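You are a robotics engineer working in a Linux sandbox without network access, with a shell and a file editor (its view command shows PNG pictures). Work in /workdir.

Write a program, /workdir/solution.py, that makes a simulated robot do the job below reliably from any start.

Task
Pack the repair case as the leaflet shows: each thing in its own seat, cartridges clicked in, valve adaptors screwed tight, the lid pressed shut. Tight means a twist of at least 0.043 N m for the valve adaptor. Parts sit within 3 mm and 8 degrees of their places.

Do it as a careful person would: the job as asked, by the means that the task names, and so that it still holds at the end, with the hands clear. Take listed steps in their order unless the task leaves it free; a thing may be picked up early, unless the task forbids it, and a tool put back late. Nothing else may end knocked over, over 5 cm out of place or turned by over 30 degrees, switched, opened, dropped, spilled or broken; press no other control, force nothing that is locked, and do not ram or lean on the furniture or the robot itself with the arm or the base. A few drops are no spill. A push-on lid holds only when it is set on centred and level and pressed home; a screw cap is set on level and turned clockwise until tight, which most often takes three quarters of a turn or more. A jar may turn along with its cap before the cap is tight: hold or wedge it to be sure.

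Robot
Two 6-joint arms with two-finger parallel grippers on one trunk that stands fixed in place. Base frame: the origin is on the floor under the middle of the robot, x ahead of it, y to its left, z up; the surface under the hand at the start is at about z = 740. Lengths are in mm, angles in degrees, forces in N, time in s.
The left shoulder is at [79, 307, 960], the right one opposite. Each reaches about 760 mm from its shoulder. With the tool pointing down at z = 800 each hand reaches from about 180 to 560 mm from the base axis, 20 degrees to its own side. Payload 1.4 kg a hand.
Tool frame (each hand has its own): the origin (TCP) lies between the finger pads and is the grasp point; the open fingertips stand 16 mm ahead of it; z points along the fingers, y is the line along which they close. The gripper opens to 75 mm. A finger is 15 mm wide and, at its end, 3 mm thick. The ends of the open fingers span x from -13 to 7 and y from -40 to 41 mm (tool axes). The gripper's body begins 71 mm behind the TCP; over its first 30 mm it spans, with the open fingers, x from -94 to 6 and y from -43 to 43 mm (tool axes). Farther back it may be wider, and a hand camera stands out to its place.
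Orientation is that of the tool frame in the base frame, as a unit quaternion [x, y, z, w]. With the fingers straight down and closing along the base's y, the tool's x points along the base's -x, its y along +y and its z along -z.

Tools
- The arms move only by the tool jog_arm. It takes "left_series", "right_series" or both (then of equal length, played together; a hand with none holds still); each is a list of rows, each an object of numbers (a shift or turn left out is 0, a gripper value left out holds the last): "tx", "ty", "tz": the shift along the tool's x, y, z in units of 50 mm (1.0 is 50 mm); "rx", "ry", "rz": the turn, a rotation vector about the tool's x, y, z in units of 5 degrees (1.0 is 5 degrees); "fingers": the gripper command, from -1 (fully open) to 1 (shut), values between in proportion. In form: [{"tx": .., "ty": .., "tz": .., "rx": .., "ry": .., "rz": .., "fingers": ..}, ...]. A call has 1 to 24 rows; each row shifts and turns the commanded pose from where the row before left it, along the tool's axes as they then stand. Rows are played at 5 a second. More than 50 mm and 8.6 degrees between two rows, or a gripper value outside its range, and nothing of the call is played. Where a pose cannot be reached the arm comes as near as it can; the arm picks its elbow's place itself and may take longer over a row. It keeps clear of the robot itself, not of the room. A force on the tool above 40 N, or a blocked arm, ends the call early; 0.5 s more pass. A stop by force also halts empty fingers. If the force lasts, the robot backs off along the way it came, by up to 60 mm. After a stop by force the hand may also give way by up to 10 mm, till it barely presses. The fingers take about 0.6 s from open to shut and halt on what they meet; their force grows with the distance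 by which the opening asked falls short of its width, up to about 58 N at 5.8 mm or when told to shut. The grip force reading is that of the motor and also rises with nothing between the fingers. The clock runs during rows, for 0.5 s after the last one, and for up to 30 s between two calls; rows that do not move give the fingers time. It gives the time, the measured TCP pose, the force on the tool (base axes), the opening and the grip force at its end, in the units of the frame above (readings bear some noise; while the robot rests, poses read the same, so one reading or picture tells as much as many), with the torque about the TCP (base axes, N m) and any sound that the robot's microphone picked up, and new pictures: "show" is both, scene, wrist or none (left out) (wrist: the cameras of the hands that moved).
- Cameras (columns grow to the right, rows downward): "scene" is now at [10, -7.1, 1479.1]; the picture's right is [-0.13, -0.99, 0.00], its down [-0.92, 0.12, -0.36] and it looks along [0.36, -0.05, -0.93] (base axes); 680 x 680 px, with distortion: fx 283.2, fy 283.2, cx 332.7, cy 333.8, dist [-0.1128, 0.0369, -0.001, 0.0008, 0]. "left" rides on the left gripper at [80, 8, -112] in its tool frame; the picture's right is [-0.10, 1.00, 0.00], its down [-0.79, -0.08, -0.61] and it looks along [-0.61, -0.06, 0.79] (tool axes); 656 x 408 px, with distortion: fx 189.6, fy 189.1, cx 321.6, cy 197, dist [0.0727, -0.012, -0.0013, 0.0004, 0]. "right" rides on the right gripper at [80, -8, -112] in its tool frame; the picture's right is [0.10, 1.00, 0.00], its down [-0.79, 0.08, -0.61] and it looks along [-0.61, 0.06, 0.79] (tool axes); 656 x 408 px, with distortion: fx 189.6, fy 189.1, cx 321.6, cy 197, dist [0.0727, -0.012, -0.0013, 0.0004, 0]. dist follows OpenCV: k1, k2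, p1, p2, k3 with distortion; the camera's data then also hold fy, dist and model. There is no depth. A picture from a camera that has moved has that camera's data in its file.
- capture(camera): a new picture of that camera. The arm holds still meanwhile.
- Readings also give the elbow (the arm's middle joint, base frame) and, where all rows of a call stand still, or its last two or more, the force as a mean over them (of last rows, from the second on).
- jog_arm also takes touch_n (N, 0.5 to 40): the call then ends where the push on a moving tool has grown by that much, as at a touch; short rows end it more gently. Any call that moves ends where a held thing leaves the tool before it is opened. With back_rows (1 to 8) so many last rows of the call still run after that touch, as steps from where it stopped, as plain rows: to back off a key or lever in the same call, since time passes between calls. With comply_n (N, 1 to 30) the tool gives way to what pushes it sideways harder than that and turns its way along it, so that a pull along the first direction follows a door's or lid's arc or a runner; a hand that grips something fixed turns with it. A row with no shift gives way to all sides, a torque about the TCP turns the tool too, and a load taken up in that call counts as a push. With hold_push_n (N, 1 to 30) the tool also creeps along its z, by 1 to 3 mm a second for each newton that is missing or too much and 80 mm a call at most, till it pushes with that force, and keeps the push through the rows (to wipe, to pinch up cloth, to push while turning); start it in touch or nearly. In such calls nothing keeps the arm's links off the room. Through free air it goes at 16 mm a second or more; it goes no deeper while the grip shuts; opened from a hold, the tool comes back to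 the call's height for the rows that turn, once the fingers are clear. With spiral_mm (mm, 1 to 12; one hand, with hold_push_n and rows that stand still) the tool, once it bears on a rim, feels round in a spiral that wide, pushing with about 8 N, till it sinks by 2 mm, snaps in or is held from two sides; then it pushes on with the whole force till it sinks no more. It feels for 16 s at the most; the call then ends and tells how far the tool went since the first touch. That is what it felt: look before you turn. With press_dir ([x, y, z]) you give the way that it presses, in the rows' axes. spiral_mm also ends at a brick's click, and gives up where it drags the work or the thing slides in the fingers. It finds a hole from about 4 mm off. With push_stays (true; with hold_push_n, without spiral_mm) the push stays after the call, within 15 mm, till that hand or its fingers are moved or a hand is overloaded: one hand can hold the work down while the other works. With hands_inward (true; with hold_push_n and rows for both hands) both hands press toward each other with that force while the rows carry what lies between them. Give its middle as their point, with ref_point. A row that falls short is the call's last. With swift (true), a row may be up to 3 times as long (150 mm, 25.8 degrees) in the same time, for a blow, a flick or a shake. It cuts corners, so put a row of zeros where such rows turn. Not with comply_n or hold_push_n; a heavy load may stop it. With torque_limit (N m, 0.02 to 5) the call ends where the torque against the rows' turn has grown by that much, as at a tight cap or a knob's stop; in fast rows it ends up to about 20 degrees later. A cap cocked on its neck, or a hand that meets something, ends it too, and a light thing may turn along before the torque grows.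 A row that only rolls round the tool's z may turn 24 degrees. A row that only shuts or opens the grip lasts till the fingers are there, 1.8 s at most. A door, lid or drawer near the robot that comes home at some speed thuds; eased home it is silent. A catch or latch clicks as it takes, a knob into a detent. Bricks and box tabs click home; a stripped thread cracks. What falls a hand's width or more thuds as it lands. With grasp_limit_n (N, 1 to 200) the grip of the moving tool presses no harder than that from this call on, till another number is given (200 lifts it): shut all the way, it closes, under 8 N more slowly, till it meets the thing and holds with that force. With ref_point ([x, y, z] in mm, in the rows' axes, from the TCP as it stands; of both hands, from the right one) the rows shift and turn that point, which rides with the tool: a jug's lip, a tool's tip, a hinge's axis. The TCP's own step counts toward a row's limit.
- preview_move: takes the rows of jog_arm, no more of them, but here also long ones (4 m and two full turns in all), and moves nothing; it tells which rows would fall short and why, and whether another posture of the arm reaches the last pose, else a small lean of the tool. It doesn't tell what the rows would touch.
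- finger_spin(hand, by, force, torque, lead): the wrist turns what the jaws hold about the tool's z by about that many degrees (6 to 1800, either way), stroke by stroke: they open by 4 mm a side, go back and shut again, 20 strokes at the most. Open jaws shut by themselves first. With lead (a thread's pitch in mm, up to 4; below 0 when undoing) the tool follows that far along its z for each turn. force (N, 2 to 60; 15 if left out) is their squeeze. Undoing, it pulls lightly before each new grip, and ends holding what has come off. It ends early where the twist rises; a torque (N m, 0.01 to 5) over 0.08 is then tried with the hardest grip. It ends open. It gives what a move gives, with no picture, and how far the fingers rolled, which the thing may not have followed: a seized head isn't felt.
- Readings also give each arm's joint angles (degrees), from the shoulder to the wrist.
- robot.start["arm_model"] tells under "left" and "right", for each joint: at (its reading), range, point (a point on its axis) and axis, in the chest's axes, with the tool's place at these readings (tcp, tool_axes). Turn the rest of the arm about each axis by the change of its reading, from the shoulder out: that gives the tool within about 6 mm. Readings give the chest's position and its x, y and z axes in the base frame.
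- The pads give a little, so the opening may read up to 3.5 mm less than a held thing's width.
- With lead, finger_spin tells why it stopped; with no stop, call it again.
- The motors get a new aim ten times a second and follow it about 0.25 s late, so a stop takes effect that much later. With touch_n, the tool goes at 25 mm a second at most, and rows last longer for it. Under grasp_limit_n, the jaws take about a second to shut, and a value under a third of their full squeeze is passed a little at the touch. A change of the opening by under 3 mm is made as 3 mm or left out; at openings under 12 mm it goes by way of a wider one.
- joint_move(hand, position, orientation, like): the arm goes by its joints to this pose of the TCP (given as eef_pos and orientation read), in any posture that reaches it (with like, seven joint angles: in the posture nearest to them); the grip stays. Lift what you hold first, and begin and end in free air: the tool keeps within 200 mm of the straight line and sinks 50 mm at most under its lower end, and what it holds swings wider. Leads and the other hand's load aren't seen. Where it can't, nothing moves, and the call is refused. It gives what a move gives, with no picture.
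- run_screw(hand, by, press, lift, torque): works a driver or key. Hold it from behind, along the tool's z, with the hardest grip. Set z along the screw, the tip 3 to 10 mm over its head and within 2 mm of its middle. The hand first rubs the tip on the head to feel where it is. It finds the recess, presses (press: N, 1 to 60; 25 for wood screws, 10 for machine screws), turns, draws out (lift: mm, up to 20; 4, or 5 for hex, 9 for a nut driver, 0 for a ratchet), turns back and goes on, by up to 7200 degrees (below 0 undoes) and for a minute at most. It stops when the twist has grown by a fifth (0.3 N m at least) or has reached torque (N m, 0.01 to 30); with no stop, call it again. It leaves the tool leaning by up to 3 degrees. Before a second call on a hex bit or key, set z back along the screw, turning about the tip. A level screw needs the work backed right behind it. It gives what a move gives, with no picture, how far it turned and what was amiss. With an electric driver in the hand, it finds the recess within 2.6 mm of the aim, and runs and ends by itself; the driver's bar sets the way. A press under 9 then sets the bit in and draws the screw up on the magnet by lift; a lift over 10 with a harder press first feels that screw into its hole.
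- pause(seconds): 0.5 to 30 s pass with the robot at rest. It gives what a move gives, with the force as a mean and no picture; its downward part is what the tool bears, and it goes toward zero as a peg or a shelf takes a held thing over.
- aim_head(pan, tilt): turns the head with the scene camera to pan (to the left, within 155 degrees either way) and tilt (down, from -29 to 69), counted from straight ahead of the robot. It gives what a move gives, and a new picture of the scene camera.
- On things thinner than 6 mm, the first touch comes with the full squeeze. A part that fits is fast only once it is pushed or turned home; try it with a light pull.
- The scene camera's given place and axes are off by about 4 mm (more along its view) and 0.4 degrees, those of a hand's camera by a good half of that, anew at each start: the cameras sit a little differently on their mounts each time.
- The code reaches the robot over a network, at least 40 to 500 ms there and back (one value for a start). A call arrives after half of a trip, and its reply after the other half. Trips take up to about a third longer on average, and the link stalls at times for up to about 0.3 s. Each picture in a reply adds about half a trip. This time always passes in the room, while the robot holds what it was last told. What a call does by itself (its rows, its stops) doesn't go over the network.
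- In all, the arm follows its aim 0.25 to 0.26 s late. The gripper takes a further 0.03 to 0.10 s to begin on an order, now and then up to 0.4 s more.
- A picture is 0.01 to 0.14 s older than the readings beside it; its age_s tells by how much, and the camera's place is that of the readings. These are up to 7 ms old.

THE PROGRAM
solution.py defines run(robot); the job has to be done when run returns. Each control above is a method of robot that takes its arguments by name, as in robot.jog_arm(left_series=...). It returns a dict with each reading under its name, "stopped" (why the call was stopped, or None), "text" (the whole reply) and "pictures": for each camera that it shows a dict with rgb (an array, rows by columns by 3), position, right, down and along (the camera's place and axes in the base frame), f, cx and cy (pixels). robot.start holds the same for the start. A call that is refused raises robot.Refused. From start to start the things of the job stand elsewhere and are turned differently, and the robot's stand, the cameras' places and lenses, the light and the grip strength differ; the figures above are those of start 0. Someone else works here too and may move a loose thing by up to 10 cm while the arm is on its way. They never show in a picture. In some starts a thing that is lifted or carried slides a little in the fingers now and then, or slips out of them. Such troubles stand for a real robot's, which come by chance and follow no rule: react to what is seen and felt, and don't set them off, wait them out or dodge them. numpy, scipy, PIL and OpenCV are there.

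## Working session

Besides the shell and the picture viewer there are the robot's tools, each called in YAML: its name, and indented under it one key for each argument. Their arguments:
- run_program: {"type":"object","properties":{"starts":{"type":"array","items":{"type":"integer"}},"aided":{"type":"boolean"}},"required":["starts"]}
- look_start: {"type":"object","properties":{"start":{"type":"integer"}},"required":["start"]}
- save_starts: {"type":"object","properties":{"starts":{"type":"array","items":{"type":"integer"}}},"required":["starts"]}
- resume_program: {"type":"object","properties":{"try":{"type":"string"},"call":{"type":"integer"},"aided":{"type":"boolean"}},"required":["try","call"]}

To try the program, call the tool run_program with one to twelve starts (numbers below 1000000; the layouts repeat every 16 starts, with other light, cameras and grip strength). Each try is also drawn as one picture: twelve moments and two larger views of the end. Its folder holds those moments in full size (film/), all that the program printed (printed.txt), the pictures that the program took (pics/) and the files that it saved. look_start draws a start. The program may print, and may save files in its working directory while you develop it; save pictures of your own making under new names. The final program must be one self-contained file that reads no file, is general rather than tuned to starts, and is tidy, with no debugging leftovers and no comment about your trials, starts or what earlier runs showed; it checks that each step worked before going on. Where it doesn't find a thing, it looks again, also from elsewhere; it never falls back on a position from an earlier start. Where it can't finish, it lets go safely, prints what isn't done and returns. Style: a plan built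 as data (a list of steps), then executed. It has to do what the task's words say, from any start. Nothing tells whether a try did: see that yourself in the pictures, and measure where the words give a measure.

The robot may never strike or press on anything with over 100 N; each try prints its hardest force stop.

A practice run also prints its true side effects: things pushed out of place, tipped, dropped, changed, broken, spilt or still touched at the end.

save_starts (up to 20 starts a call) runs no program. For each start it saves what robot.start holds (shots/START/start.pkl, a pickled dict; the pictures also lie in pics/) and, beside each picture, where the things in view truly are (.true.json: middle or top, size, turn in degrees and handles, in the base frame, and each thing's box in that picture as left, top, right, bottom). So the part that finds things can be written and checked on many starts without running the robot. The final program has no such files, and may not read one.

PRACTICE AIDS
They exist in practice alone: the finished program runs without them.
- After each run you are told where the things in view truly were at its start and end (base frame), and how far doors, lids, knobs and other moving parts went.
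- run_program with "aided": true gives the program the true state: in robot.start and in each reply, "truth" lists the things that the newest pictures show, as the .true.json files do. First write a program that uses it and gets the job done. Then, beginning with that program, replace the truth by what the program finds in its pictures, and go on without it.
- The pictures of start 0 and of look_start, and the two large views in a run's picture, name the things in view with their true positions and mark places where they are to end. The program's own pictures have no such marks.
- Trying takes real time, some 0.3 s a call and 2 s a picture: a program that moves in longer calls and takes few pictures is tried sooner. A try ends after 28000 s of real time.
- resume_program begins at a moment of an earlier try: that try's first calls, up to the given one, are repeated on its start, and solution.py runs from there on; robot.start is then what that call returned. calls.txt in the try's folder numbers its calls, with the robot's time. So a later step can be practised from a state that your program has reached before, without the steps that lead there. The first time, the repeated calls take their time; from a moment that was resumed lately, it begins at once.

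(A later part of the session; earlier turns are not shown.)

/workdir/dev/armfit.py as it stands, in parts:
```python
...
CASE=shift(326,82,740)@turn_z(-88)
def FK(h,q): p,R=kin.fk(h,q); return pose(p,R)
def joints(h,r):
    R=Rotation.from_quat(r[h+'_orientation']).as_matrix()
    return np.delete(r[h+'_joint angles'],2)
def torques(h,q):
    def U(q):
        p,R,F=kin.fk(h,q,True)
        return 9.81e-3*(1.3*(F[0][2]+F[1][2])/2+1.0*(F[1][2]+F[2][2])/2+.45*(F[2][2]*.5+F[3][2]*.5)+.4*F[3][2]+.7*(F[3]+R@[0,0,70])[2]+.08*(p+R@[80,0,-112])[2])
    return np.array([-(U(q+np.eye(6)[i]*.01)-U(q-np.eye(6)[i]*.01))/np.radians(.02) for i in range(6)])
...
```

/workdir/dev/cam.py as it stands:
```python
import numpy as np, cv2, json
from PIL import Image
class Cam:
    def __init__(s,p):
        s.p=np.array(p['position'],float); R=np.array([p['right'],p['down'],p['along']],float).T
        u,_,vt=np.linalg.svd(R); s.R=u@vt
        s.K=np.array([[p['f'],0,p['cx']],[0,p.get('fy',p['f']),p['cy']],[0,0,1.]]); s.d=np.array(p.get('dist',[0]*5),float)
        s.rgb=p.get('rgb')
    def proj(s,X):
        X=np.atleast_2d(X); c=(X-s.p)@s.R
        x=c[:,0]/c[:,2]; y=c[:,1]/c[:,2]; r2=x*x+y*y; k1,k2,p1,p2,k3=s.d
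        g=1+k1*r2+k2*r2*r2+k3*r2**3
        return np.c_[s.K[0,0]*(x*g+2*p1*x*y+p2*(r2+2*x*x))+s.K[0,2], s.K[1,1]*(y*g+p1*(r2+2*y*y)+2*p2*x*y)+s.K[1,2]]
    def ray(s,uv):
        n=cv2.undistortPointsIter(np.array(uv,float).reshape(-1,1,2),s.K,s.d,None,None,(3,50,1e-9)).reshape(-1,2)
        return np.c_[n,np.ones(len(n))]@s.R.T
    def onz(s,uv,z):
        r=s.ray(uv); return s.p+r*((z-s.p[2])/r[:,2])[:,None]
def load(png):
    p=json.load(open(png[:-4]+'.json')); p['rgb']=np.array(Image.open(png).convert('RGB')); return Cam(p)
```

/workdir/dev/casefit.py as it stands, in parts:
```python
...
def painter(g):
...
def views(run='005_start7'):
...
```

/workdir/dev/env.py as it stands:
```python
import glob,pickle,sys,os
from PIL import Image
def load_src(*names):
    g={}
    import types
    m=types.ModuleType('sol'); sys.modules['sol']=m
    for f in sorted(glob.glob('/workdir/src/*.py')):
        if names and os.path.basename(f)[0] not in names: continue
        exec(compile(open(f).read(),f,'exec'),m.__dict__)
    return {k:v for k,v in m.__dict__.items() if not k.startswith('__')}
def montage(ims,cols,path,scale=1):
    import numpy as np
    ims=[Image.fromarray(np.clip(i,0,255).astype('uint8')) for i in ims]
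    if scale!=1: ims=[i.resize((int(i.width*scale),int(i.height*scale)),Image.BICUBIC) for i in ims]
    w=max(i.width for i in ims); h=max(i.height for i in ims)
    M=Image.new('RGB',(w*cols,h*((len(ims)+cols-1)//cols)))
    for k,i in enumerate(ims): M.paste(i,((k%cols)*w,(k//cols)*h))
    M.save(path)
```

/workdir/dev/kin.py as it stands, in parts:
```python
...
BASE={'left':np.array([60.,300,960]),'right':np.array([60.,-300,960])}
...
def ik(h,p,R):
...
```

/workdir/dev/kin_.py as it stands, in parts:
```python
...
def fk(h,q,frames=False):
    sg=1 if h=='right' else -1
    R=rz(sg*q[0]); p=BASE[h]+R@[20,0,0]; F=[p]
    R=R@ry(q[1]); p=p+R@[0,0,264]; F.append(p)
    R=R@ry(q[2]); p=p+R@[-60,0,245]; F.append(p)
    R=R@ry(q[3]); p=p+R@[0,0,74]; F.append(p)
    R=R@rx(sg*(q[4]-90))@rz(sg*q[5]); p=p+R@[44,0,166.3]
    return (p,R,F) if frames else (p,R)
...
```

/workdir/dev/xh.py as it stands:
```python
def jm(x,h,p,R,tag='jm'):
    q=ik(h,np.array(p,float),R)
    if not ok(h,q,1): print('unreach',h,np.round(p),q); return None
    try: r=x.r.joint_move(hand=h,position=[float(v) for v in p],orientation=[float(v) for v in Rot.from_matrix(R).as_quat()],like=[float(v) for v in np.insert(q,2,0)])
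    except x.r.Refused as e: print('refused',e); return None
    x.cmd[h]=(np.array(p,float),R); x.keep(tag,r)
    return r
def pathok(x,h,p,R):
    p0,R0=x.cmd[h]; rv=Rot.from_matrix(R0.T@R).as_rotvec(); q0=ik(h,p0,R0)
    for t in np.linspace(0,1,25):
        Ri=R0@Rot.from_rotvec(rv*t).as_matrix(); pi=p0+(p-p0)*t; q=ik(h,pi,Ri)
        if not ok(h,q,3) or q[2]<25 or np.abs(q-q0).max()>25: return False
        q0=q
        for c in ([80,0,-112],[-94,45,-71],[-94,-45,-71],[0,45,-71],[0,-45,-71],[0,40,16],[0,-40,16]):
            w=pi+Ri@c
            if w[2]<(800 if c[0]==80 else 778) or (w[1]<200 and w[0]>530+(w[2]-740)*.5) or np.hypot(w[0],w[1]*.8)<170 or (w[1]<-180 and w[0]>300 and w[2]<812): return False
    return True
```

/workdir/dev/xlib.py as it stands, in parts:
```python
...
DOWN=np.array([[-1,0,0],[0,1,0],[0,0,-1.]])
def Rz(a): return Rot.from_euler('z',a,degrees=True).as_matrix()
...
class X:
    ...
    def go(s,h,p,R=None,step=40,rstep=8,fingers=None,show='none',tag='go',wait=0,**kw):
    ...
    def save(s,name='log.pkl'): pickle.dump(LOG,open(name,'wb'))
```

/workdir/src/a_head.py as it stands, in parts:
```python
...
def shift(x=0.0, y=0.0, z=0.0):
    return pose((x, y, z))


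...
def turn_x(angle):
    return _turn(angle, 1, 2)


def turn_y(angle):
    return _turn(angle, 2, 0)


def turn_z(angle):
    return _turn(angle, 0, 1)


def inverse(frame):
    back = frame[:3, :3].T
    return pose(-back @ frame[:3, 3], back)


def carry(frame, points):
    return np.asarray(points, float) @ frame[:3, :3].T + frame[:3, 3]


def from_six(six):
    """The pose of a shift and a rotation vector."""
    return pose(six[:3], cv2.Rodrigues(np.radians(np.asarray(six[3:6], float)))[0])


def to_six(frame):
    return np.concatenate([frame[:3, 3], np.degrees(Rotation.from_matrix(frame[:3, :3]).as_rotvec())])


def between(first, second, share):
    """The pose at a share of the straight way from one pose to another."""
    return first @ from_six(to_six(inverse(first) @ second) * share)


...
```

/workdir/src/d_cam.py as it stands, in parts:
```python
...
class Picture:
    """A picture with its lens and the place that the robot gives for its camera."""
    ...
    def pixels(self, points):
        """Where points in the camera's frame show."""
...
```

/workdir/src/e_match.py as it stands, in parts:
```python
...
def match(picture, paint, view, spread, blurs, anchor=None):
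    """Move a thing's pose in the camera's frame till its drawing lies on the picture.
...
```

```bash
cd /workdir/dev; cat bundle.log; cat > parts0.py <<'E'
from env import *
globals().update(load_src('a','b','d','e'))
L=pickle.load(open('../runs/006_start7/log.pkl','rb')); ims=[]; big=[]
for t,r,c in L:
    if t.startswith('part:'):
        _,n,c=t.split(':'); c=np.array(c.split(','),float); P=Picture(list(r['pictures'].values())[0])
        if n in('lid','handle'): big.append(P.rgb[:260]); continue
        u,v=P.pixels(carry(inverse(P.given),c)).astype(int); k=110 if n in('lever','cart') else 62
        im=cv2.copyMakeBorder(P.rgb,150,150,150,150,0)[v+150-k:v+150+k,u+150-k:u+150+k]
        ims.append(cv2.resize(im,(270,270),interpolation=cv2.INTER_CUBIC))
montage(ims,7,'../v/a.png'); montage(big,3,'../v/b.png')
E
python3 parts0.py
```

```text
score 0.8055295693246942 maxstep [ 0.7   0.71  0.75  0.88 16.92]Traceback (most recent call last):
  File "/workdir/dev/parts0.py", line 10, in <module>
    ims.append(cv2.resize(im,(270,270),interpolation=cv2.INTER_CUBIC))
               ~~~~~~~~~~^^^^^^^^^^^^^^^^^^^^^^^^^^^^^^^^^^^^^^^^^^^^
cv2.error: OpenCV(4.12.0) /io/opencv/modules/imgproc/src/resize.cpp:4208: error: (-215:Assertion failed) !ssize.empty() in function 'resize'
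```

View /workdir/v/a.png

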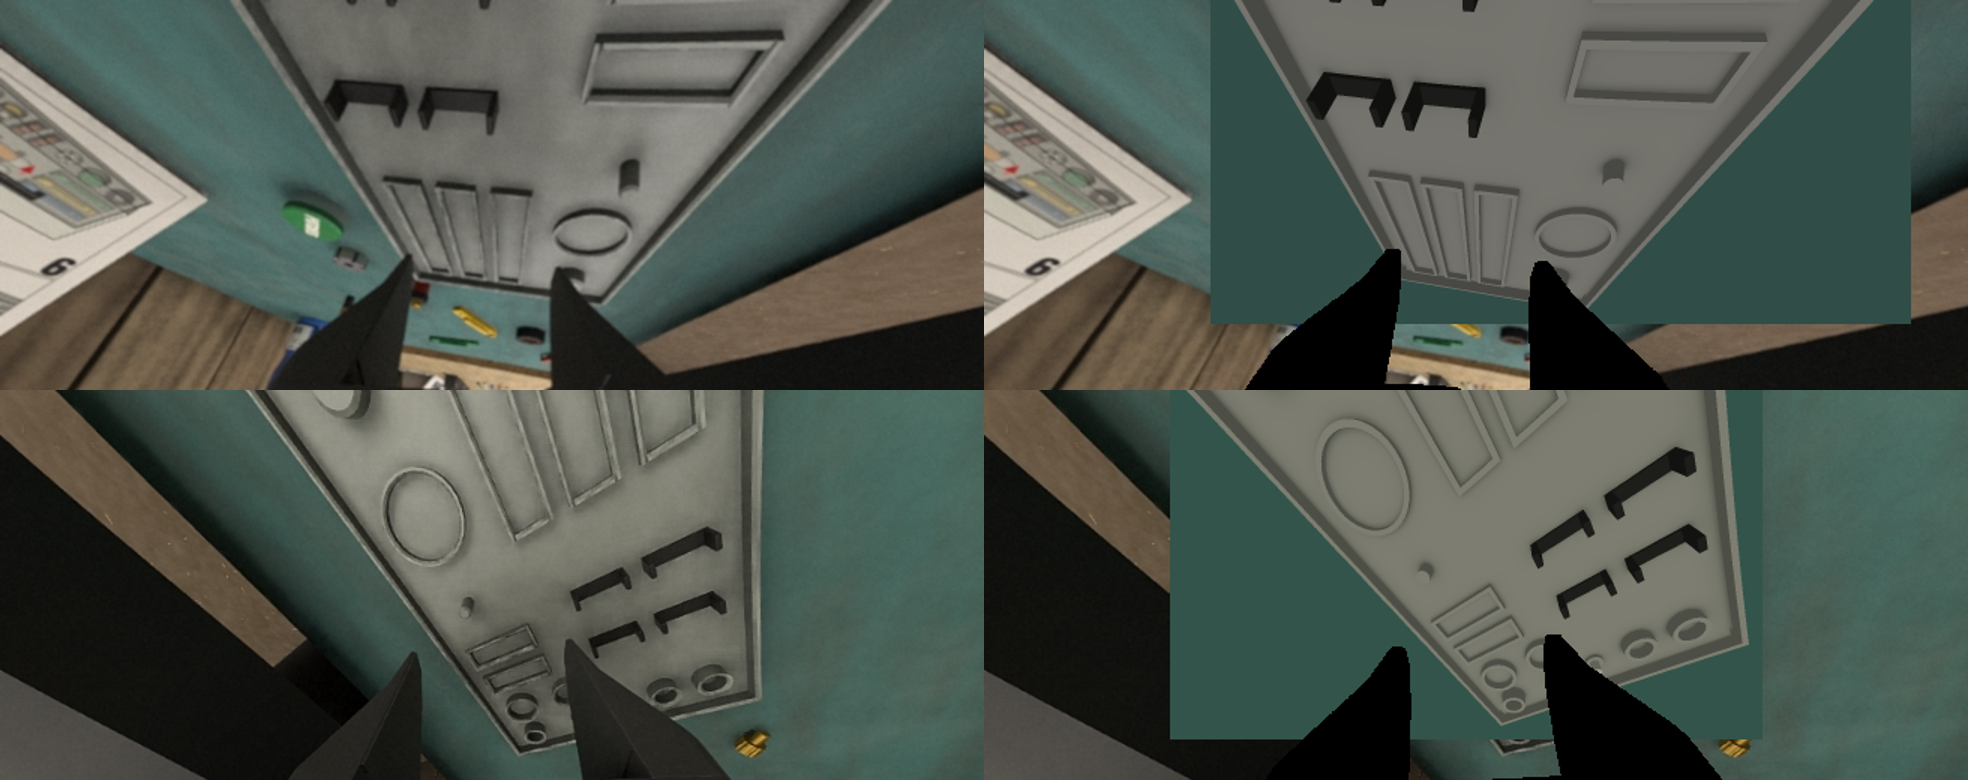

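View /workdir/v/b.png

```text
The path /workdir/v/b.png does not exist. Please provide a valid path.
```

```bash
cd /workdir/dev; sed -i 's/u,v=P.pixels(carry(inverse(P.given),c)).astype(int);/u,v=np.clip(P.pixels(carry(inverse(P.given),c)),0,[655,407]).astype(int);/' parts0.py; python3 parts0.py && echo ok
```

```text
ok
```

View /workdir/v/a.png

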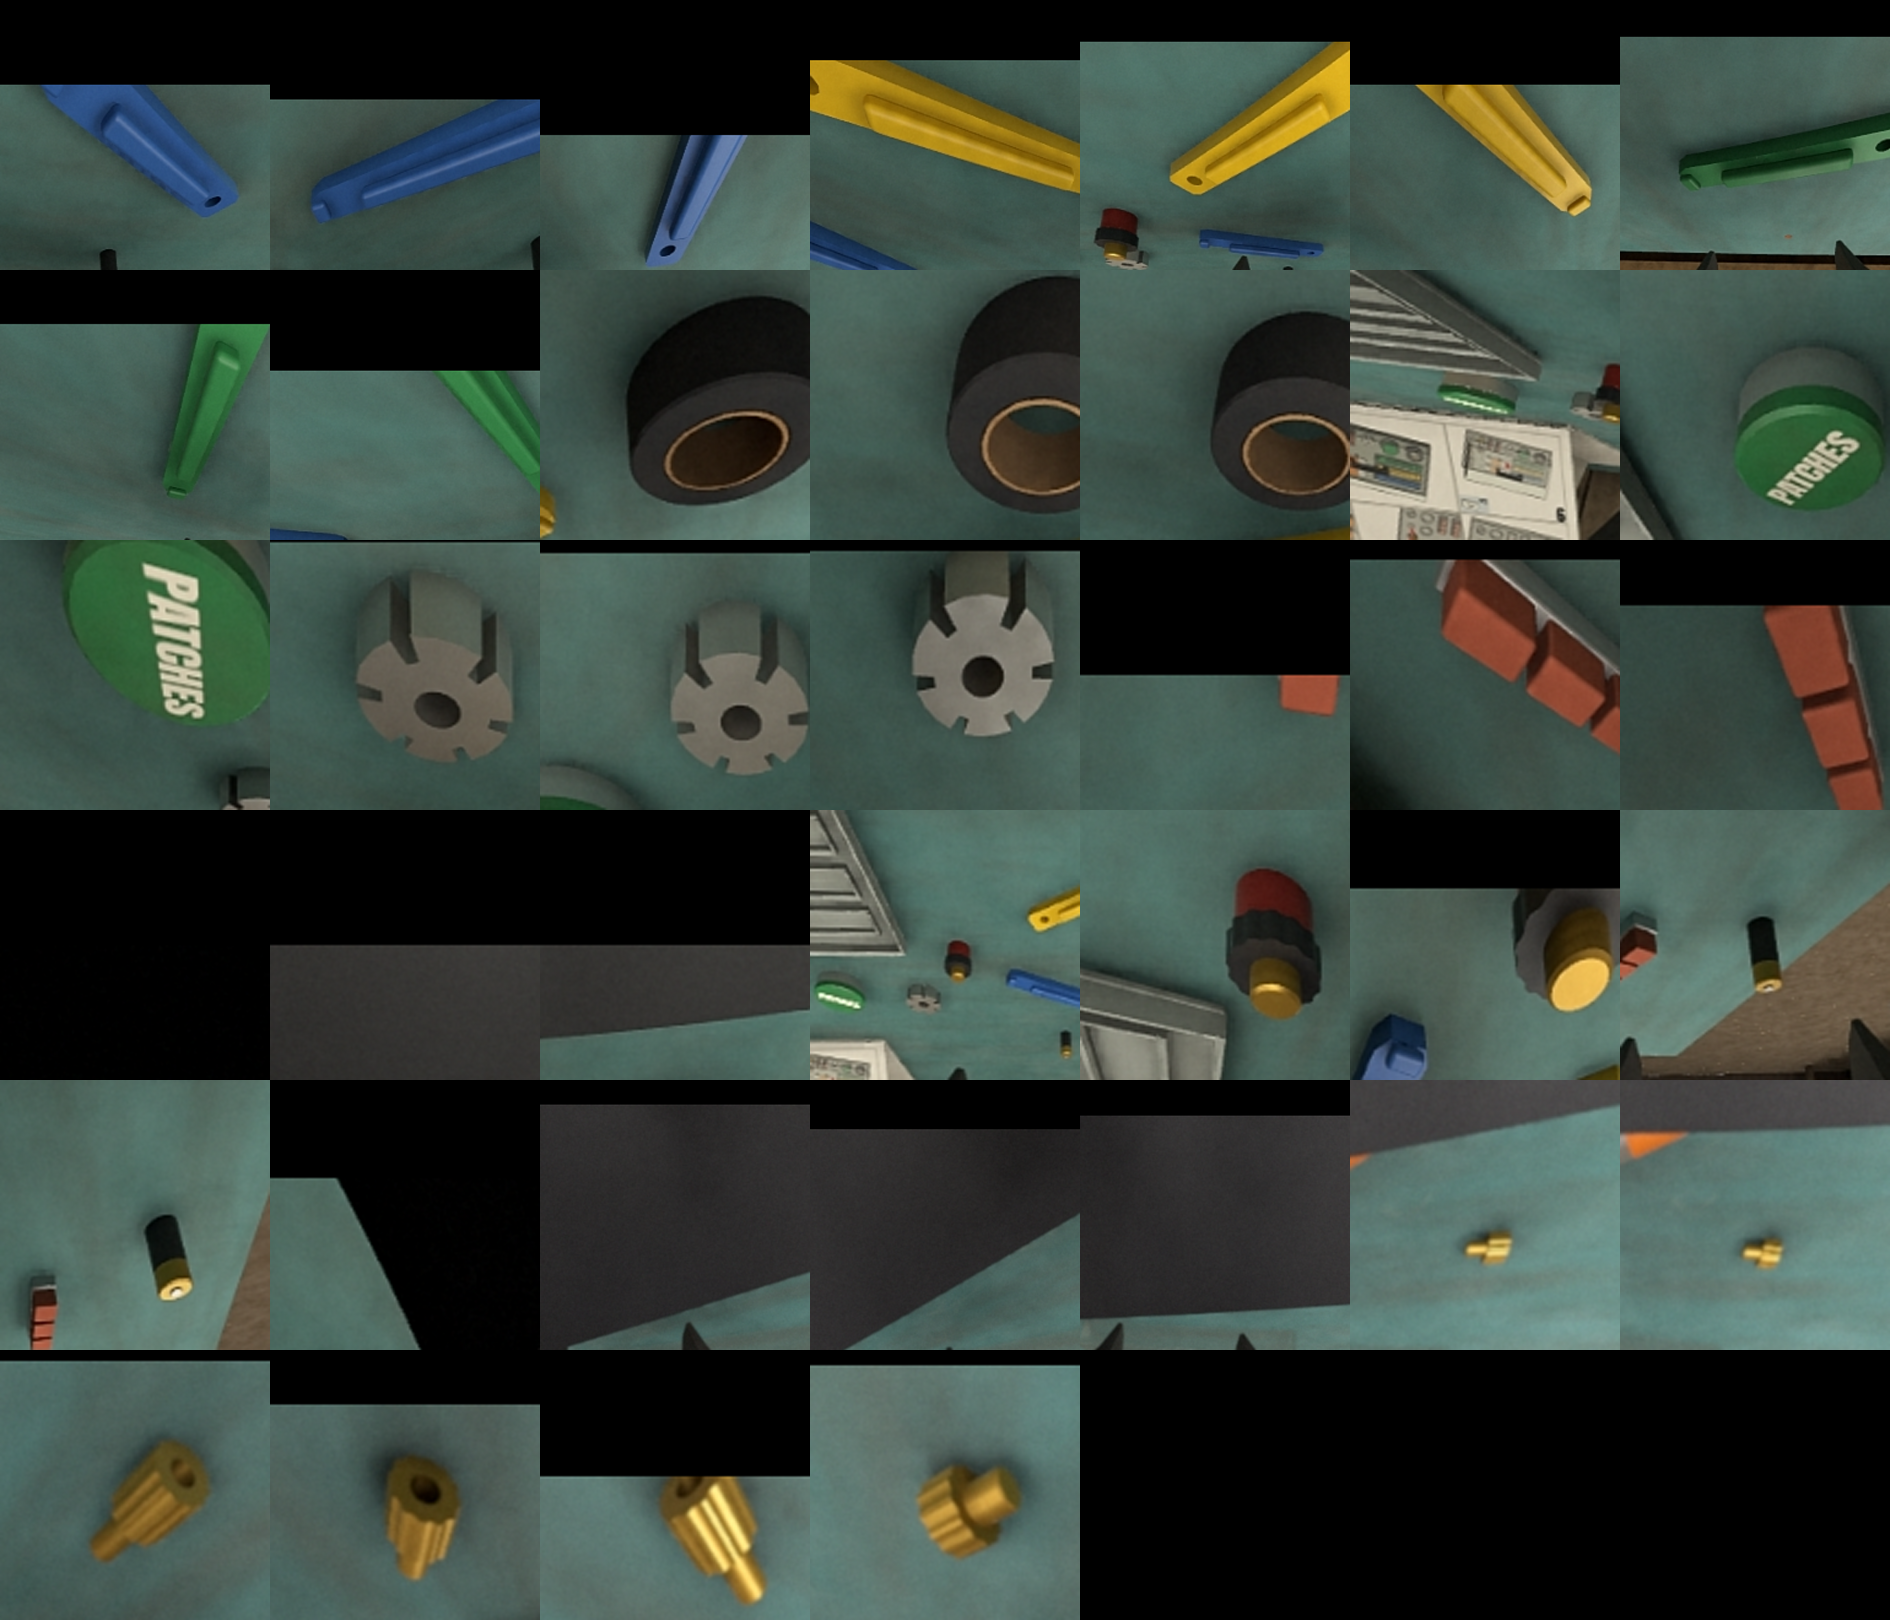

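View /workdir/v/b.png

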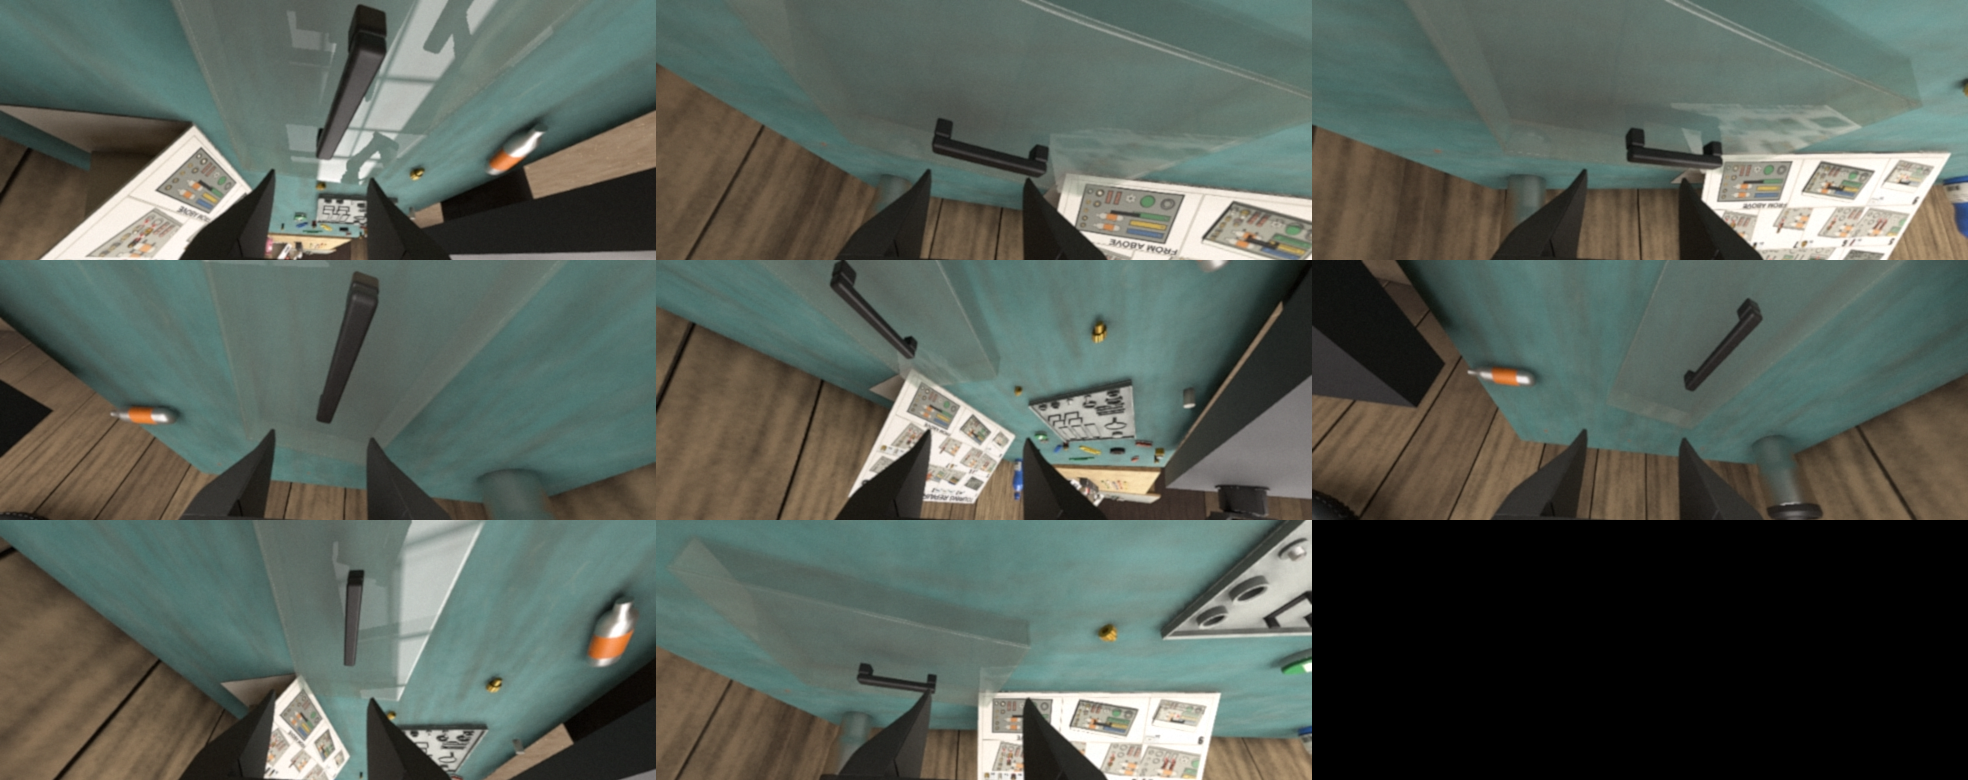

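```bash
cd /workdir/dev
python3 -c "
from cam import *
for s,pts in ((0,[(130,425),(520,378),(124,510),(535,455)]),(5,[(52,485),(585,437),(626,598)])):
    c=load(f'../shots/{s}/pics/000_scene.png')
    for z in (860,893): print(s,z,c.onz(pts,z).round()[:,:2].tolist())
"; sleep 330; cat bundle.log
```

```text
0 860 [[91.0, 434.0], [85.0, -453.0], [-78.0, 430.0], [-81.0, -430.0]]
0 893 [[86.0, 411.0], [81.0, -429.0], [-73.0, 407.0], [-76.0, -407.0]]
5 860 [[183.0, 461.0], [153.0, -490.0], [-87.0, -435.0]]
5 893 [[175.0, 437.0], [146.0, -465.0], [-81.0, -413.0]]
score 0.8055295693246942 maxstep [ 0.7   0.71  0.75  0.88 16.92]
score 0.8427324598295647 maxstep [0.35 0.4  0.55 0.73 7.58]
score 0.858880174787421 maxstep [0.28 0.31 0.53 0.75 2.51]
score 0.8683420827514247 maxstep [0.25 0.33 0.35 0.63 0.63]
```

```bash
cd /workdir; ls runs/006_start7/film; python3 -c "
from PIL import Image
im=Image.open('runs/006_start7/film.png'); print(im.size)
import glob
fs=sorted(glob.glob('runs/006_start7/film/*'))
a=Image.open(fs[7]); print(a.size)
M=Image.new('RGB',(1500,600)); M.paste(im.crop((0,im.height-im.width*3//8,im.width,im.height)).resize((1500,562)),(0,0)); M.save('v/a.png')
"; cat dev/bundle.log; python3 -c "
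import json; print({k:round(v,2) for k,v in json.load(open('/workdir/dev/geo.json')).items()})"
```

```text
00_0s.png
01_20s.png
02_32s.png
03_55s.png
04_76s.png
05_93s.png
06_105s.png
07_126s.png
08_149s.png
09_184s.png
10_206s.png
11_243s.png
(1280, 1000)
(640, 400)
score 0.8055295693246942 maxstep [ 0.7   0.71  0.75  0.88 16.92]
score 0.8427324598295647 maxstep [0.35 0.4  0.55 0.73 7.58]
score 0.858880174787421 maxstep [0.28 0.31 0.53 0.75 2.51]
score 0.8683420827514247 maxstep [0.25 0.33 0.35 0.63 0.63]
{'floor': 4.49, 'wall': 12.84, 'wt': 2.78, 'lx': -75.94, 'ly0': 60.04, 'ly1': 29.1, 'ly2': -1.85, 'lhx': 52.69, 'lhy': 8.69, 'lt': 2.56, 'lz': 8.62, 'cx0': 24.17, 'cx1': 60.13, 'cy0': 57.28, 'cy1': 19.17, 'cw': 3.57, 'ci': 12.15, 'ct': 1.89, 'cz': 20.09, 'cb': 6.09, 'hx': -107.79, 'hy': -50.81, 'hr': 10.91, 'hz': 14.11, 'tx': -51.86, 'ty': -50.89, 'tr': 19.58, 'tt': 2.64, 'tz': 8.98, 'kx': -1.84, 'ky': -53.79, 'kr': 3.71, 'kz': 18.28, 'px0': 36.08, 'px1': 62.02, 'py': -49.92, 'phx': 6.26, 'phy': 21.85, 'pt': 2.53, 'pz': 9.01, 'ix': 91.94, 'iy': -20.91, 'ir': 9.67, 'iz': 11.58, 'gx': 92.96, 'gy': -59.87, 'gr': 10.6, 'gz': 11.52, 'mx': 123.87, 'my': -61.93, 'mr': 6.74, 'mz': 13.49, 'rt': 2.61, 'ex': 117.8, 'ey0': 63.92, 'ey1': 36.97, 'er': 6.74, 'ez': 13.49, 'sx': 120.59, 'sy0': 7.7, 'sy1': -22.86, 'sR': 5.48, 'sb': 7.01, 'sr': 2.34, 'sz': 16.0, 'ao1': 0.22, 'ao2': 0.4, 'as1': 2.98, 'as2': 4.35, 'dark': 90.64}
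```

View /workdir/v/a.png

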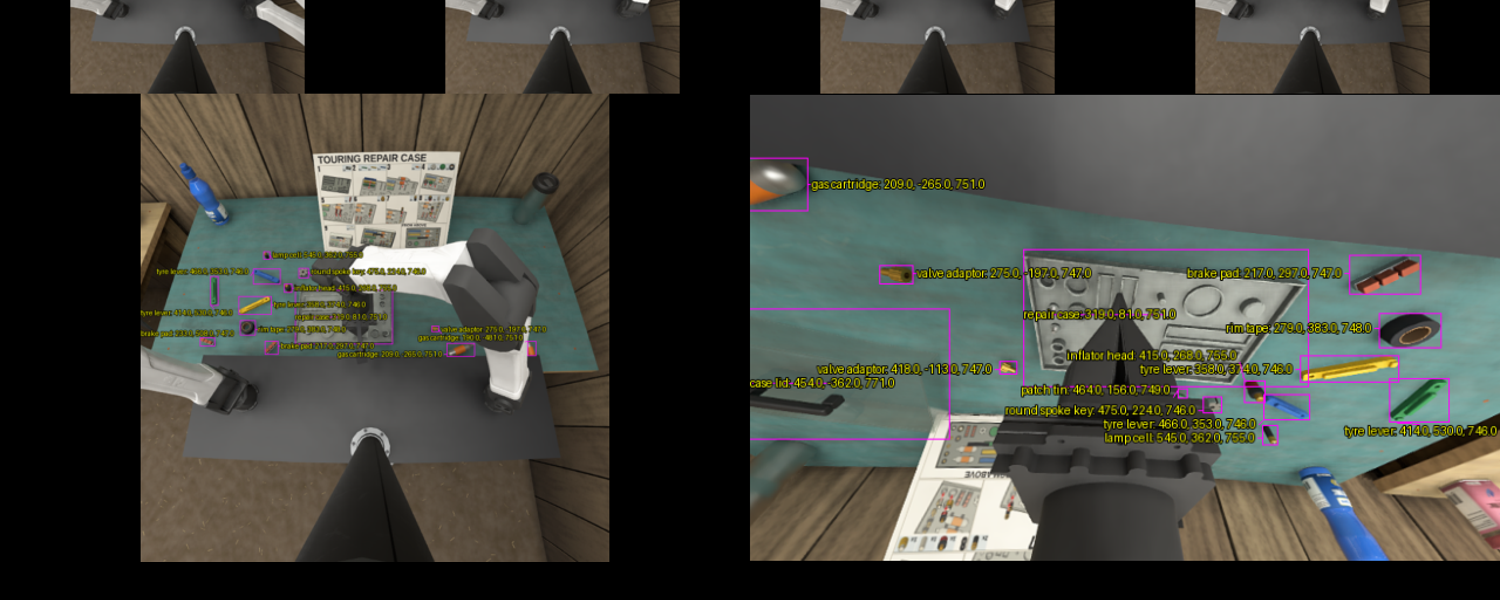

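```bash
cd /workdir/dev; sleep 45; cat bundle.log | tail -1; cat > refit.py <<'E'
from casefit import *
import json
g=json.load(open('geo.json')); g['dark']=45; g['ao1']=.35; g['ao2']=.55
V=views(); F=pickle.load(open('fit1.pkl','rb')); paint=painter(g); out=[]
for (h,P,r),(v,s) in zip(V,F):
    m=match(P,paint,v,[30,30,30,8,8,8],(2,1.2,.8,.8)); out.append((h,m,P.given,{k:x for k,x in r.items() if k not in('pictures','truth')}))
print(np.round([o[1].score for o in out],2))
pickle.dump([(h,m.view,m.score,m.information,gv,r) for h,m,gv,r in out],open('fit2.pkl','wb'))
E
python3 refit.py
cat > armfit2.py <<'E'
from armfit import *
np.set_printoptions(precision=2,suppress=True,linewidth=170)
D=pickle.load(open('fit2.pkl','rb')); L=pickle.load(open('../runs/005_start7/log.pkl','rb')); cmds=[c for t,r,c in L if t=='view']
for h in('right','left'):
    S=[(joints(h,r),gv,v,I,r,c[h]) for (a,v,s,I,gv,r),c in zip(D,cmds) if a==h and s>.7]
    M=[inverse(FK(h,q))@g for q,g,*_ in S]; M=M[0]@from_six(np.mean([to_six(inverse(M[0])@m) for m in M],0))
    print(h,len(S),'mount',M[:3,3],'sd cam',np.median([np.sqrt(np.diag(np.linalg.inv(I))) for _,_,_,I,_,_ in S],0))
    # per-view joint error with free mount
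    def dq(x):
        out=[]
        for q,g,v,*_ in S:
            T=shift(*x[6:8])@CASE@turn_z(x[8])@inverse(v)@inverse(M@from_six(x[:6])); d=np.zeros(6)
            for it in range(3):
                e=to_six(inverse(FK(h,q+d))@T); J=np.array([to_six(inverse(FK(h,q+d))@FK(h,q+d+u*.01))/.01 for u in np.eye(6)]).T
                d=d+np.linalg.solve(J.T@J+1e-4*np.eye(6),J.T@e)
            out.append(d)
        return np.array(out)
    tq=np.array([torques(h,q) for q,*_ in S]); E=dq(np.zeros(9))
    lag=[]
    for q,g,v,I,r,c in S:
        qc=kin.ik(h,*c); lag.append(qc-q if qc is not None else np.zeros(6))
    lag=np.clip(lag,-3,3)
    pickle.dump((E,tq,lag,np.array([s[0] for s in S])),open(f'E_{h}.pkl','wb'))
W=np.full((760,1800,3),255,'u1')
for r,h in enumerate(('right','left')):
    E,tq,lag,Q=pickle.load(open(f'E_{h}.pkl','rb'))
    for k,X in enumerate((tq,lag)):
        for j in range(6):
            x0,y0=j*300,(r*2+k)*190; x=X[:,j] if (j or k) else Q[:,0]; y=E[:,j]-np.median(E[:,j]); cv2.rectangle(W,(x0,y0),(x0+299,y0+189),(0,0,0))
            for a,b in zip(x,y): cv2.circle(W,(int(x0+20+260*(a-x.min())/(np.ptp(x)+1e-9)),int(y0+95-np.clip(b,-2,2)*45)),3,(200,0,0),-1)
            cv2.putText(W,f'{h[0]} j{j+1} {"tq" if k==0 else "lag"} {x.min():.1f}..{x.max():.1f} m{np.median(E[:,j]):.1f}',(x0+5,y0+14),0,.45,(0,0,0))
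montage([W],1,'../v/a.png')
E
python3 armfit2.py
```

```text
score 0.8683420827514247 maxstep [0.25 0.33 0.35 0.63 0.63]
[0.86 0.89 0.87 0.77 0.87 0.82 0.81 0.86 0.78 0.83 0.73 0.74 0.8  0.8
 0.88 0.88 0.84 0.9  0.84 0.85 0.86 0.77 0.92 0.92 0.8  0.85 0.83 0.76
 0.75 0.77 0.84 0.74 0.73 0.82 0.78 0.83 0.87 0.86 0.88 0.88 0.84 0.85
 0.85 0.79 0.86 0.88 0.78 0.88 0.89 0.85 0.85 0.87 0.82 0.83 0.88 0.87
 0.88 0.89 0.83 0.81 0.88 0.86 0.81 0.87 0.88 0.8  0.79 0.85 0.8  0.87
 0.88 0.81]
right 36 mount [  79.87   -8.46 -111.83] sd cam [0.07 0.04 0.09 0.05 0.03 0.02]
left 36 mount [  79.51    7.33 -112.89] sd cam [0.03 0.02 0.04 0.04 0.03 0.02]
```

View /workdir/v/a.png

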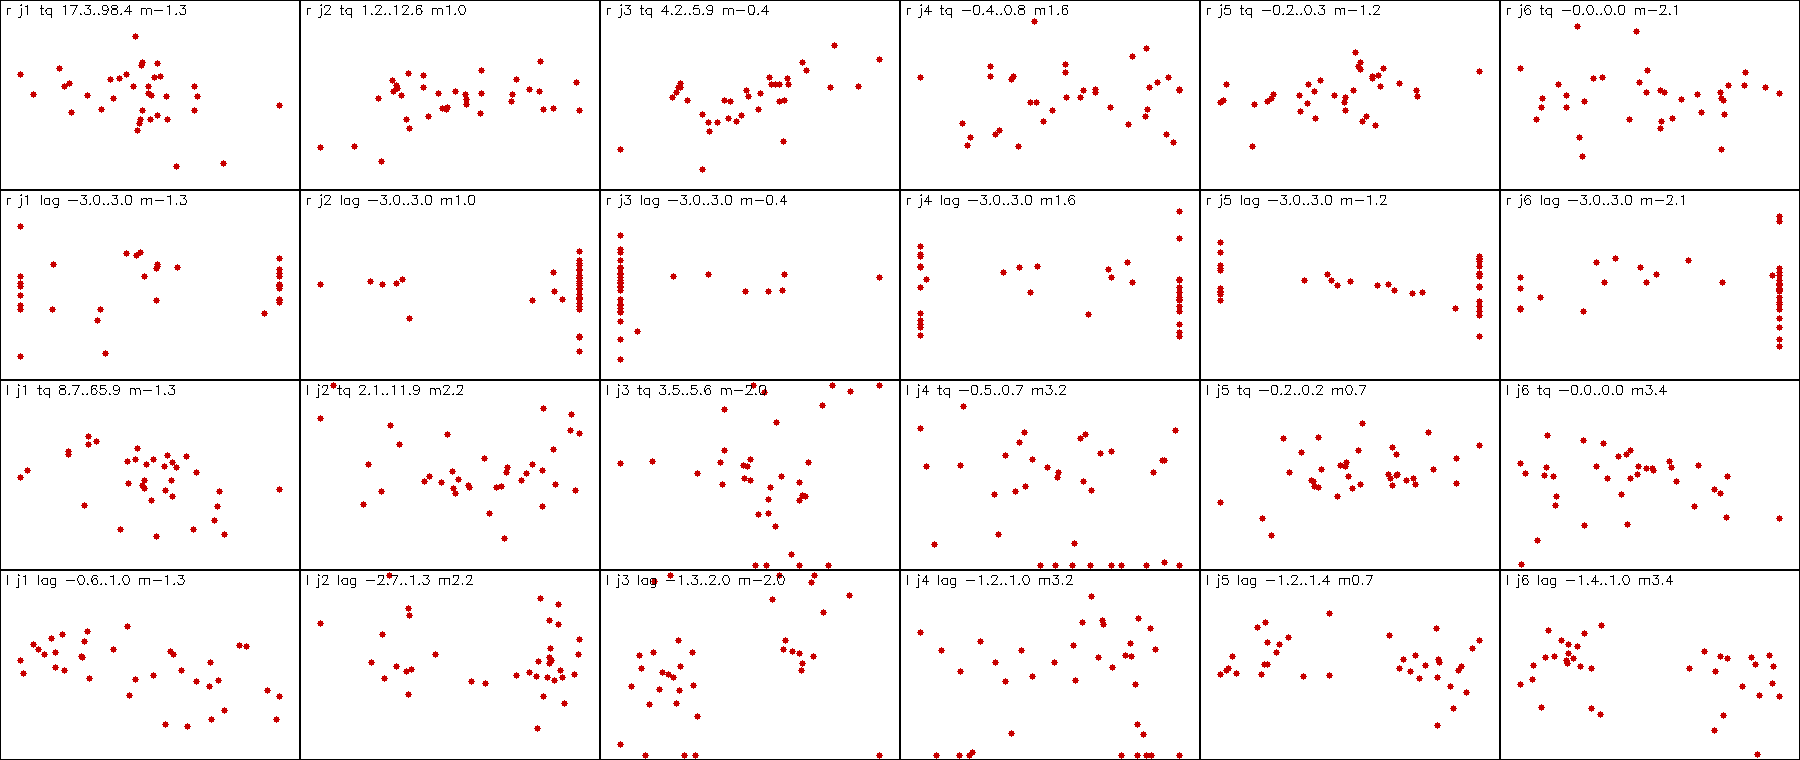

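```bash
cd /workdir/dev; cat > armfit3.py <<'E'
from armfit import *
np.set_printoptions(precision=2,suppress=True,linewidth=190)
D=pickle.load(open('fit2.pkl','rb')); L=pickle.load(open('../runs/005_start7/log.pkl','rb'))
seq=[(t,r,c) for t,r,c in L]; vi=[i for i,(t,r,c) in enumerate(seq) if t=='view']
def links(h,q):
    sg=1 if h=='right' else -1
    T=shift(*kin.BASE[h])@turn_z(sg*q[0]); F=[T]
    T=T@shift(20)@turn_y(q[1]); F.append(T)
    T=T@shift(0,0,264)@turn_y(q[2]); F.append(T)
    T=T@shift(-60,0,245)@turn_y(q[3]); F.append(T)
    T=T@shift(0,0,74)@turn_x(sg*(q[4]-90)); F.append(T)
    T=T@turn_z(sg*q[5]); F.append(T)
    return F,T@shift(44,0,166.3)
def data(h):
    S=[]
    for (a,v,s,I,gv,r),i in zip(D,vi):
        if a!=h: continue
        q=joints(h,r); qp=joints(h,seq[i-1][1]); p0=FK(h,qp); p1=FK(h,q)
        b=between(p0,p1,.93); qb=kin.ik(h,b[:3,3],b[:3,:3]); dr=np.sign(q-qb) if qb is not None else 0*q
        S.append(dict(q=q,gv=gv,v=v,I=I,dr=dr,tq=torques(h,q),r=r))
    M=[inverse(FK(h,s['q']))@s['gv'] for s in S]; M=M[0]@from_six(np.mean([to_six(inverse(M[0])@m) for m in M],0))
    return S,M
def fit(h,terms,show=False):
    S,M=data(h)
    sizes=dict(off=6,mount=6,case=3,tq=6,sgn=6,dr=6,lin=6,sin=6,cos=6,geo=36,base=6,sin2=6,cos2=6)
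    sd=dict(off=[3]*6,mount=[3]*3+[.4]*3,case=[.4,.4,.3],tq=[.5]*3+[2]*3,sgn=[1]*6,dr=[1]*6,lin=[2]*6,sin=[2]*6,cos=[2]*6,sin2=[1]*6,cos2=[1]*6,geo=[1,1,1,.4,.4,.4]*6,base=[4,4,4,1,1,1])
    def res(x,raw=False):
        P={k:np.zeros(n) for k,n in sizes.items()}; i=0
        for k in terms: P[k]=x[i:i+sizes[k]]; i+=sizes[k]
        C=shift(*P['case'][:2])@CASE@turn_z(P['case'][2]); out=[]; sg=1 if h=='right' else -1
        G=[from_six(g) for g in P['geo'].reshape(6,6)] if 'geo' in terms else [np.eye(4)]*6
        for s in S:
            q=s['q']; a=np.radians(q)
            q=q+P['off']+P['tq']*s['tq']+P['sgn']*np.tanh(s['tq']/.05)+P['dr']*s['dr']+P['lin']*a+P['sin']*np.sin(a)+P['cos']*np.cos(a)+P['sin2']*np.sin(2*a)+P['cos2']*np.cos(2*a)
            T=shift(*kin.BASE[h])@from_six(P['base'])@G[0]@turn_z(sg*q[0])@shift(20)@G[1]@turn_y(q[1])@shift(0,0,264)@G[2]@turn_y(q[2])@shift(-60,0,245)@G[3]@turn_y(q[3])@shift(0,0,74)@G[4]@turn_x(sg*(q[4]-90))@G[5]@turn_z(sg*q[5])@shift(44,0,166.3)
            cam=T@M@from_six(P['mount']); true=C@inverse(s['v']); e=true@inverse(cam); tcp=T[:3,3]
            out.append(np.r_[carry(e,tcp)-tcp,to_six(e)[3:]])
        out=np.array(out)
        if raw: return out,P
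        return np.r_[(out/[.5,.5,.5,.15,.15,.15]).ravel(),x/np.concatenate([sd[k] for k in terms])]
    s=least_squares(res,np.zeros(sum(sizes[k] for k in terms)),loss='soft_l1',max_nfev=12)
    o,P=res(s.x,True); print(h,'+'.join(terms[3:]),'rms',o.std(0))
    if show:
        for k in terms: print('   ',k,P[k])
    return o
if __name__=='__main__':
  B=['off','mount','case']
  for h in('right','left'):
    for T in([],['tq'],['tq','sgn'],['tq','dr'],['tq','sin','cos'],['tq','base'],['tq','geo']): fit(h,B+T)
E
python3 armfit3.py; cat bundle.log | tail -1
```

```text
right  rms [1.41 1.34 1.13 0.24 0.33 0.4 ]
right tq rms [1.3  1.26 1.06 0.22 0.29 0.39]
right tq+sgn rms [1.36 1.23 1.08 0.22 0.28 0.39]
right tq+dr rms [1.13 1.01 1.   0.24 0.29 0.32]
right tq+sin+cos rms [1.17 1.16 0.97 0.2  0.32 0.29]
right tq+base rms [1.15 0.95 1.16 0.21 0.25 0.34]
right tq+geo rms [1.07 0.86 0.98 0.19 0.27 0.3 ]
left  rms [1.21 1.06 0.73 0.31 0.29 0.2 ]
left tq rms [3.36 3.1  2.13 0.46 0.32 0.22]
left tq+sgn rms [4.25 3.5  1.84 0.54 0.43 0.21]
left tq+dr rms [4.02 2.71 1.79 0.47 0.42 0.15]
left tq+sin+cos rms [3.1  2.73 2.22 0.51 0.29 0.27]
left tq+base rms [3.22 3.03 1.77 0.5  0.38 0.22]
left tq+geo rms [1.17 1.63 0.7  0.24 0.28 0.2 ]
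score 0.8683420827514247 maxstep [0.25 0.33 0.35 0.63 0.63]
```

```bash
cd /workdir; cat > dev/x5.py <<'E'
import io,contextlib
def run(robot):
    x=X(robot); h='right'
    C=[t for t in robot.start['truth'] if t['name']=='repair case'][0]; c=np.array(C['centre'])
    def jq(q,tag,show='none',wait=2):
        p,R=fk(h,q)
        with contextlib.redirect_stdout(io.StringIO()): r=x.go(h,p,R,wait=wait,show=show,tag=tag)
        if 'reach' in r['text']: print('short',tag)
    try:
        jm(x,'left',[150,520,1000],Rz(50)@DOWN)
        p=c+[50,-20,50]; R=Rz(20)@DOWN; jm(x,h,p+[0,0,60],R); q0=ik(h,p,R); jq(q0,'a','wrist'); print(q0)
        for j in range(6):
            for d in(2.5,1.25,0,-.5,-1,-1.5,-2.5,-1.25,0,.5,1,1.5,2.5,0):
                q=q0.copy(); q[j]+=d*(1 if j!=1 and j!=2 else 1); jq(q,'view:%d:%g'%(j,d),'wrist')
    finally: x.save()
E
cat dev/xlib.py dev/kin_.py dev/xh.py dev/x5.py > solution.py; cat dev/bundle.log | tail -1; pgrep -f bundle.py | wc -l
```

```text
score 0.8683420827514247 maxstep [0.25 0.33 0.35 0.63 0.63]
0
```

run_program:
  starts: [10]
  aided: true

```text
start 10: the program ran to its end; ended at 104 s after 87 calls; force stops 0; side effects: none; picture: runs/007_start10/film.png
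truly, at the start (base frame, mm): repair case middle [353.0, -64.0, 751.0], turned -90.0 degrees; tyre lever middle [428.0, 326.0, 746.0], turned -84.0 degrees; tyre lever middle [266.0, 280.0, 746.0], turned -51.0 degrees; tyre lever middle [529.0, 334.0, 746.0], turned -168.0 degrees; rim tape middle [204.0, 382.0, 748.0], turned -95.0 degrees; patch tin middle [365.0, 357.0, 749.0], turned -117.0 degrees; round spoke key middle [494.0, 72.0, 746.0], turned 40.0 degrees; brake pad middle [185.0, 284.0, 747.0], turned 173.0 degrees; brake pad middle [333.0, 176.0, 747.0], turned 174.0 degrees; glue pot middle [503.0, 230.0, 755.0], turned 12.0 degrees; marking chalk middle [345.0, 415.0, 755.0], turned -171.0 degrees; inflator head middle [321.0, 121.0, 755.0], turned -131.0 degrees; lamp cell middle [453.0, 132.0, 755.0], turned 108.0 degrees; lamp cell middle [656.0, 297.0, 755.0], turned -153.0 degrees; gas cartridge middle [253.0, -398.0, 751.0], turned -20.0 degrees; gas cartridge middle [212.0, -541.0, 751.0], turned 42.0 degrees
truly, at the end (base frame, mm): repair case middle [353.0, -64.0, 751.0], turned -90.0 degrees; tyre lever middle [428.0, 326.0, 746.0], turned -84.0 degrees; tyre lever middle [266.0, 280.0, 746.0], turned -51.0 degrees; tyre lever middle [529.0, 334.0, 746.0], turned -168.0 degrees; rim tape middle [204.0, 382.0, 748.0], turned -95.0 degrees; patch tin middle [365.0, 357.0, 749.0], turned -117.0 degrees; round spoke key middle [494.0, 72.0, 746.0], turned 40.0 degrees; brake pad middle [185.0, 284.0, 747.0], turned 173.0 degrees; brake pad middle [333.0, 176.0, 747.0], turned 174.0 degrees; glue pot middle [503.0, 230.0, 755.0], turned 12.0 degrees; marking chalk middle [345.0, 415.0, 755.0], turned -171.0 degrees; inflator head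 middle [321.0, 121.0, 755.0], turned -131.0 degrees; lamp cell middle [453.0, 132.0, 755.0], turned 108.0 degrees; lamp cell middle [656.0, 297.0, 755.0], turned -153.0 degrees; gas cartridge middle [212.0, -541.0, 751.0], turned 42.0 degrees; valve adaptor middle [229.0, -69.0, 747.0], turned 78.0 degrees
[31.01207138 47.71841829 78.48938601 53.7921957  90.         11.01207138]
```

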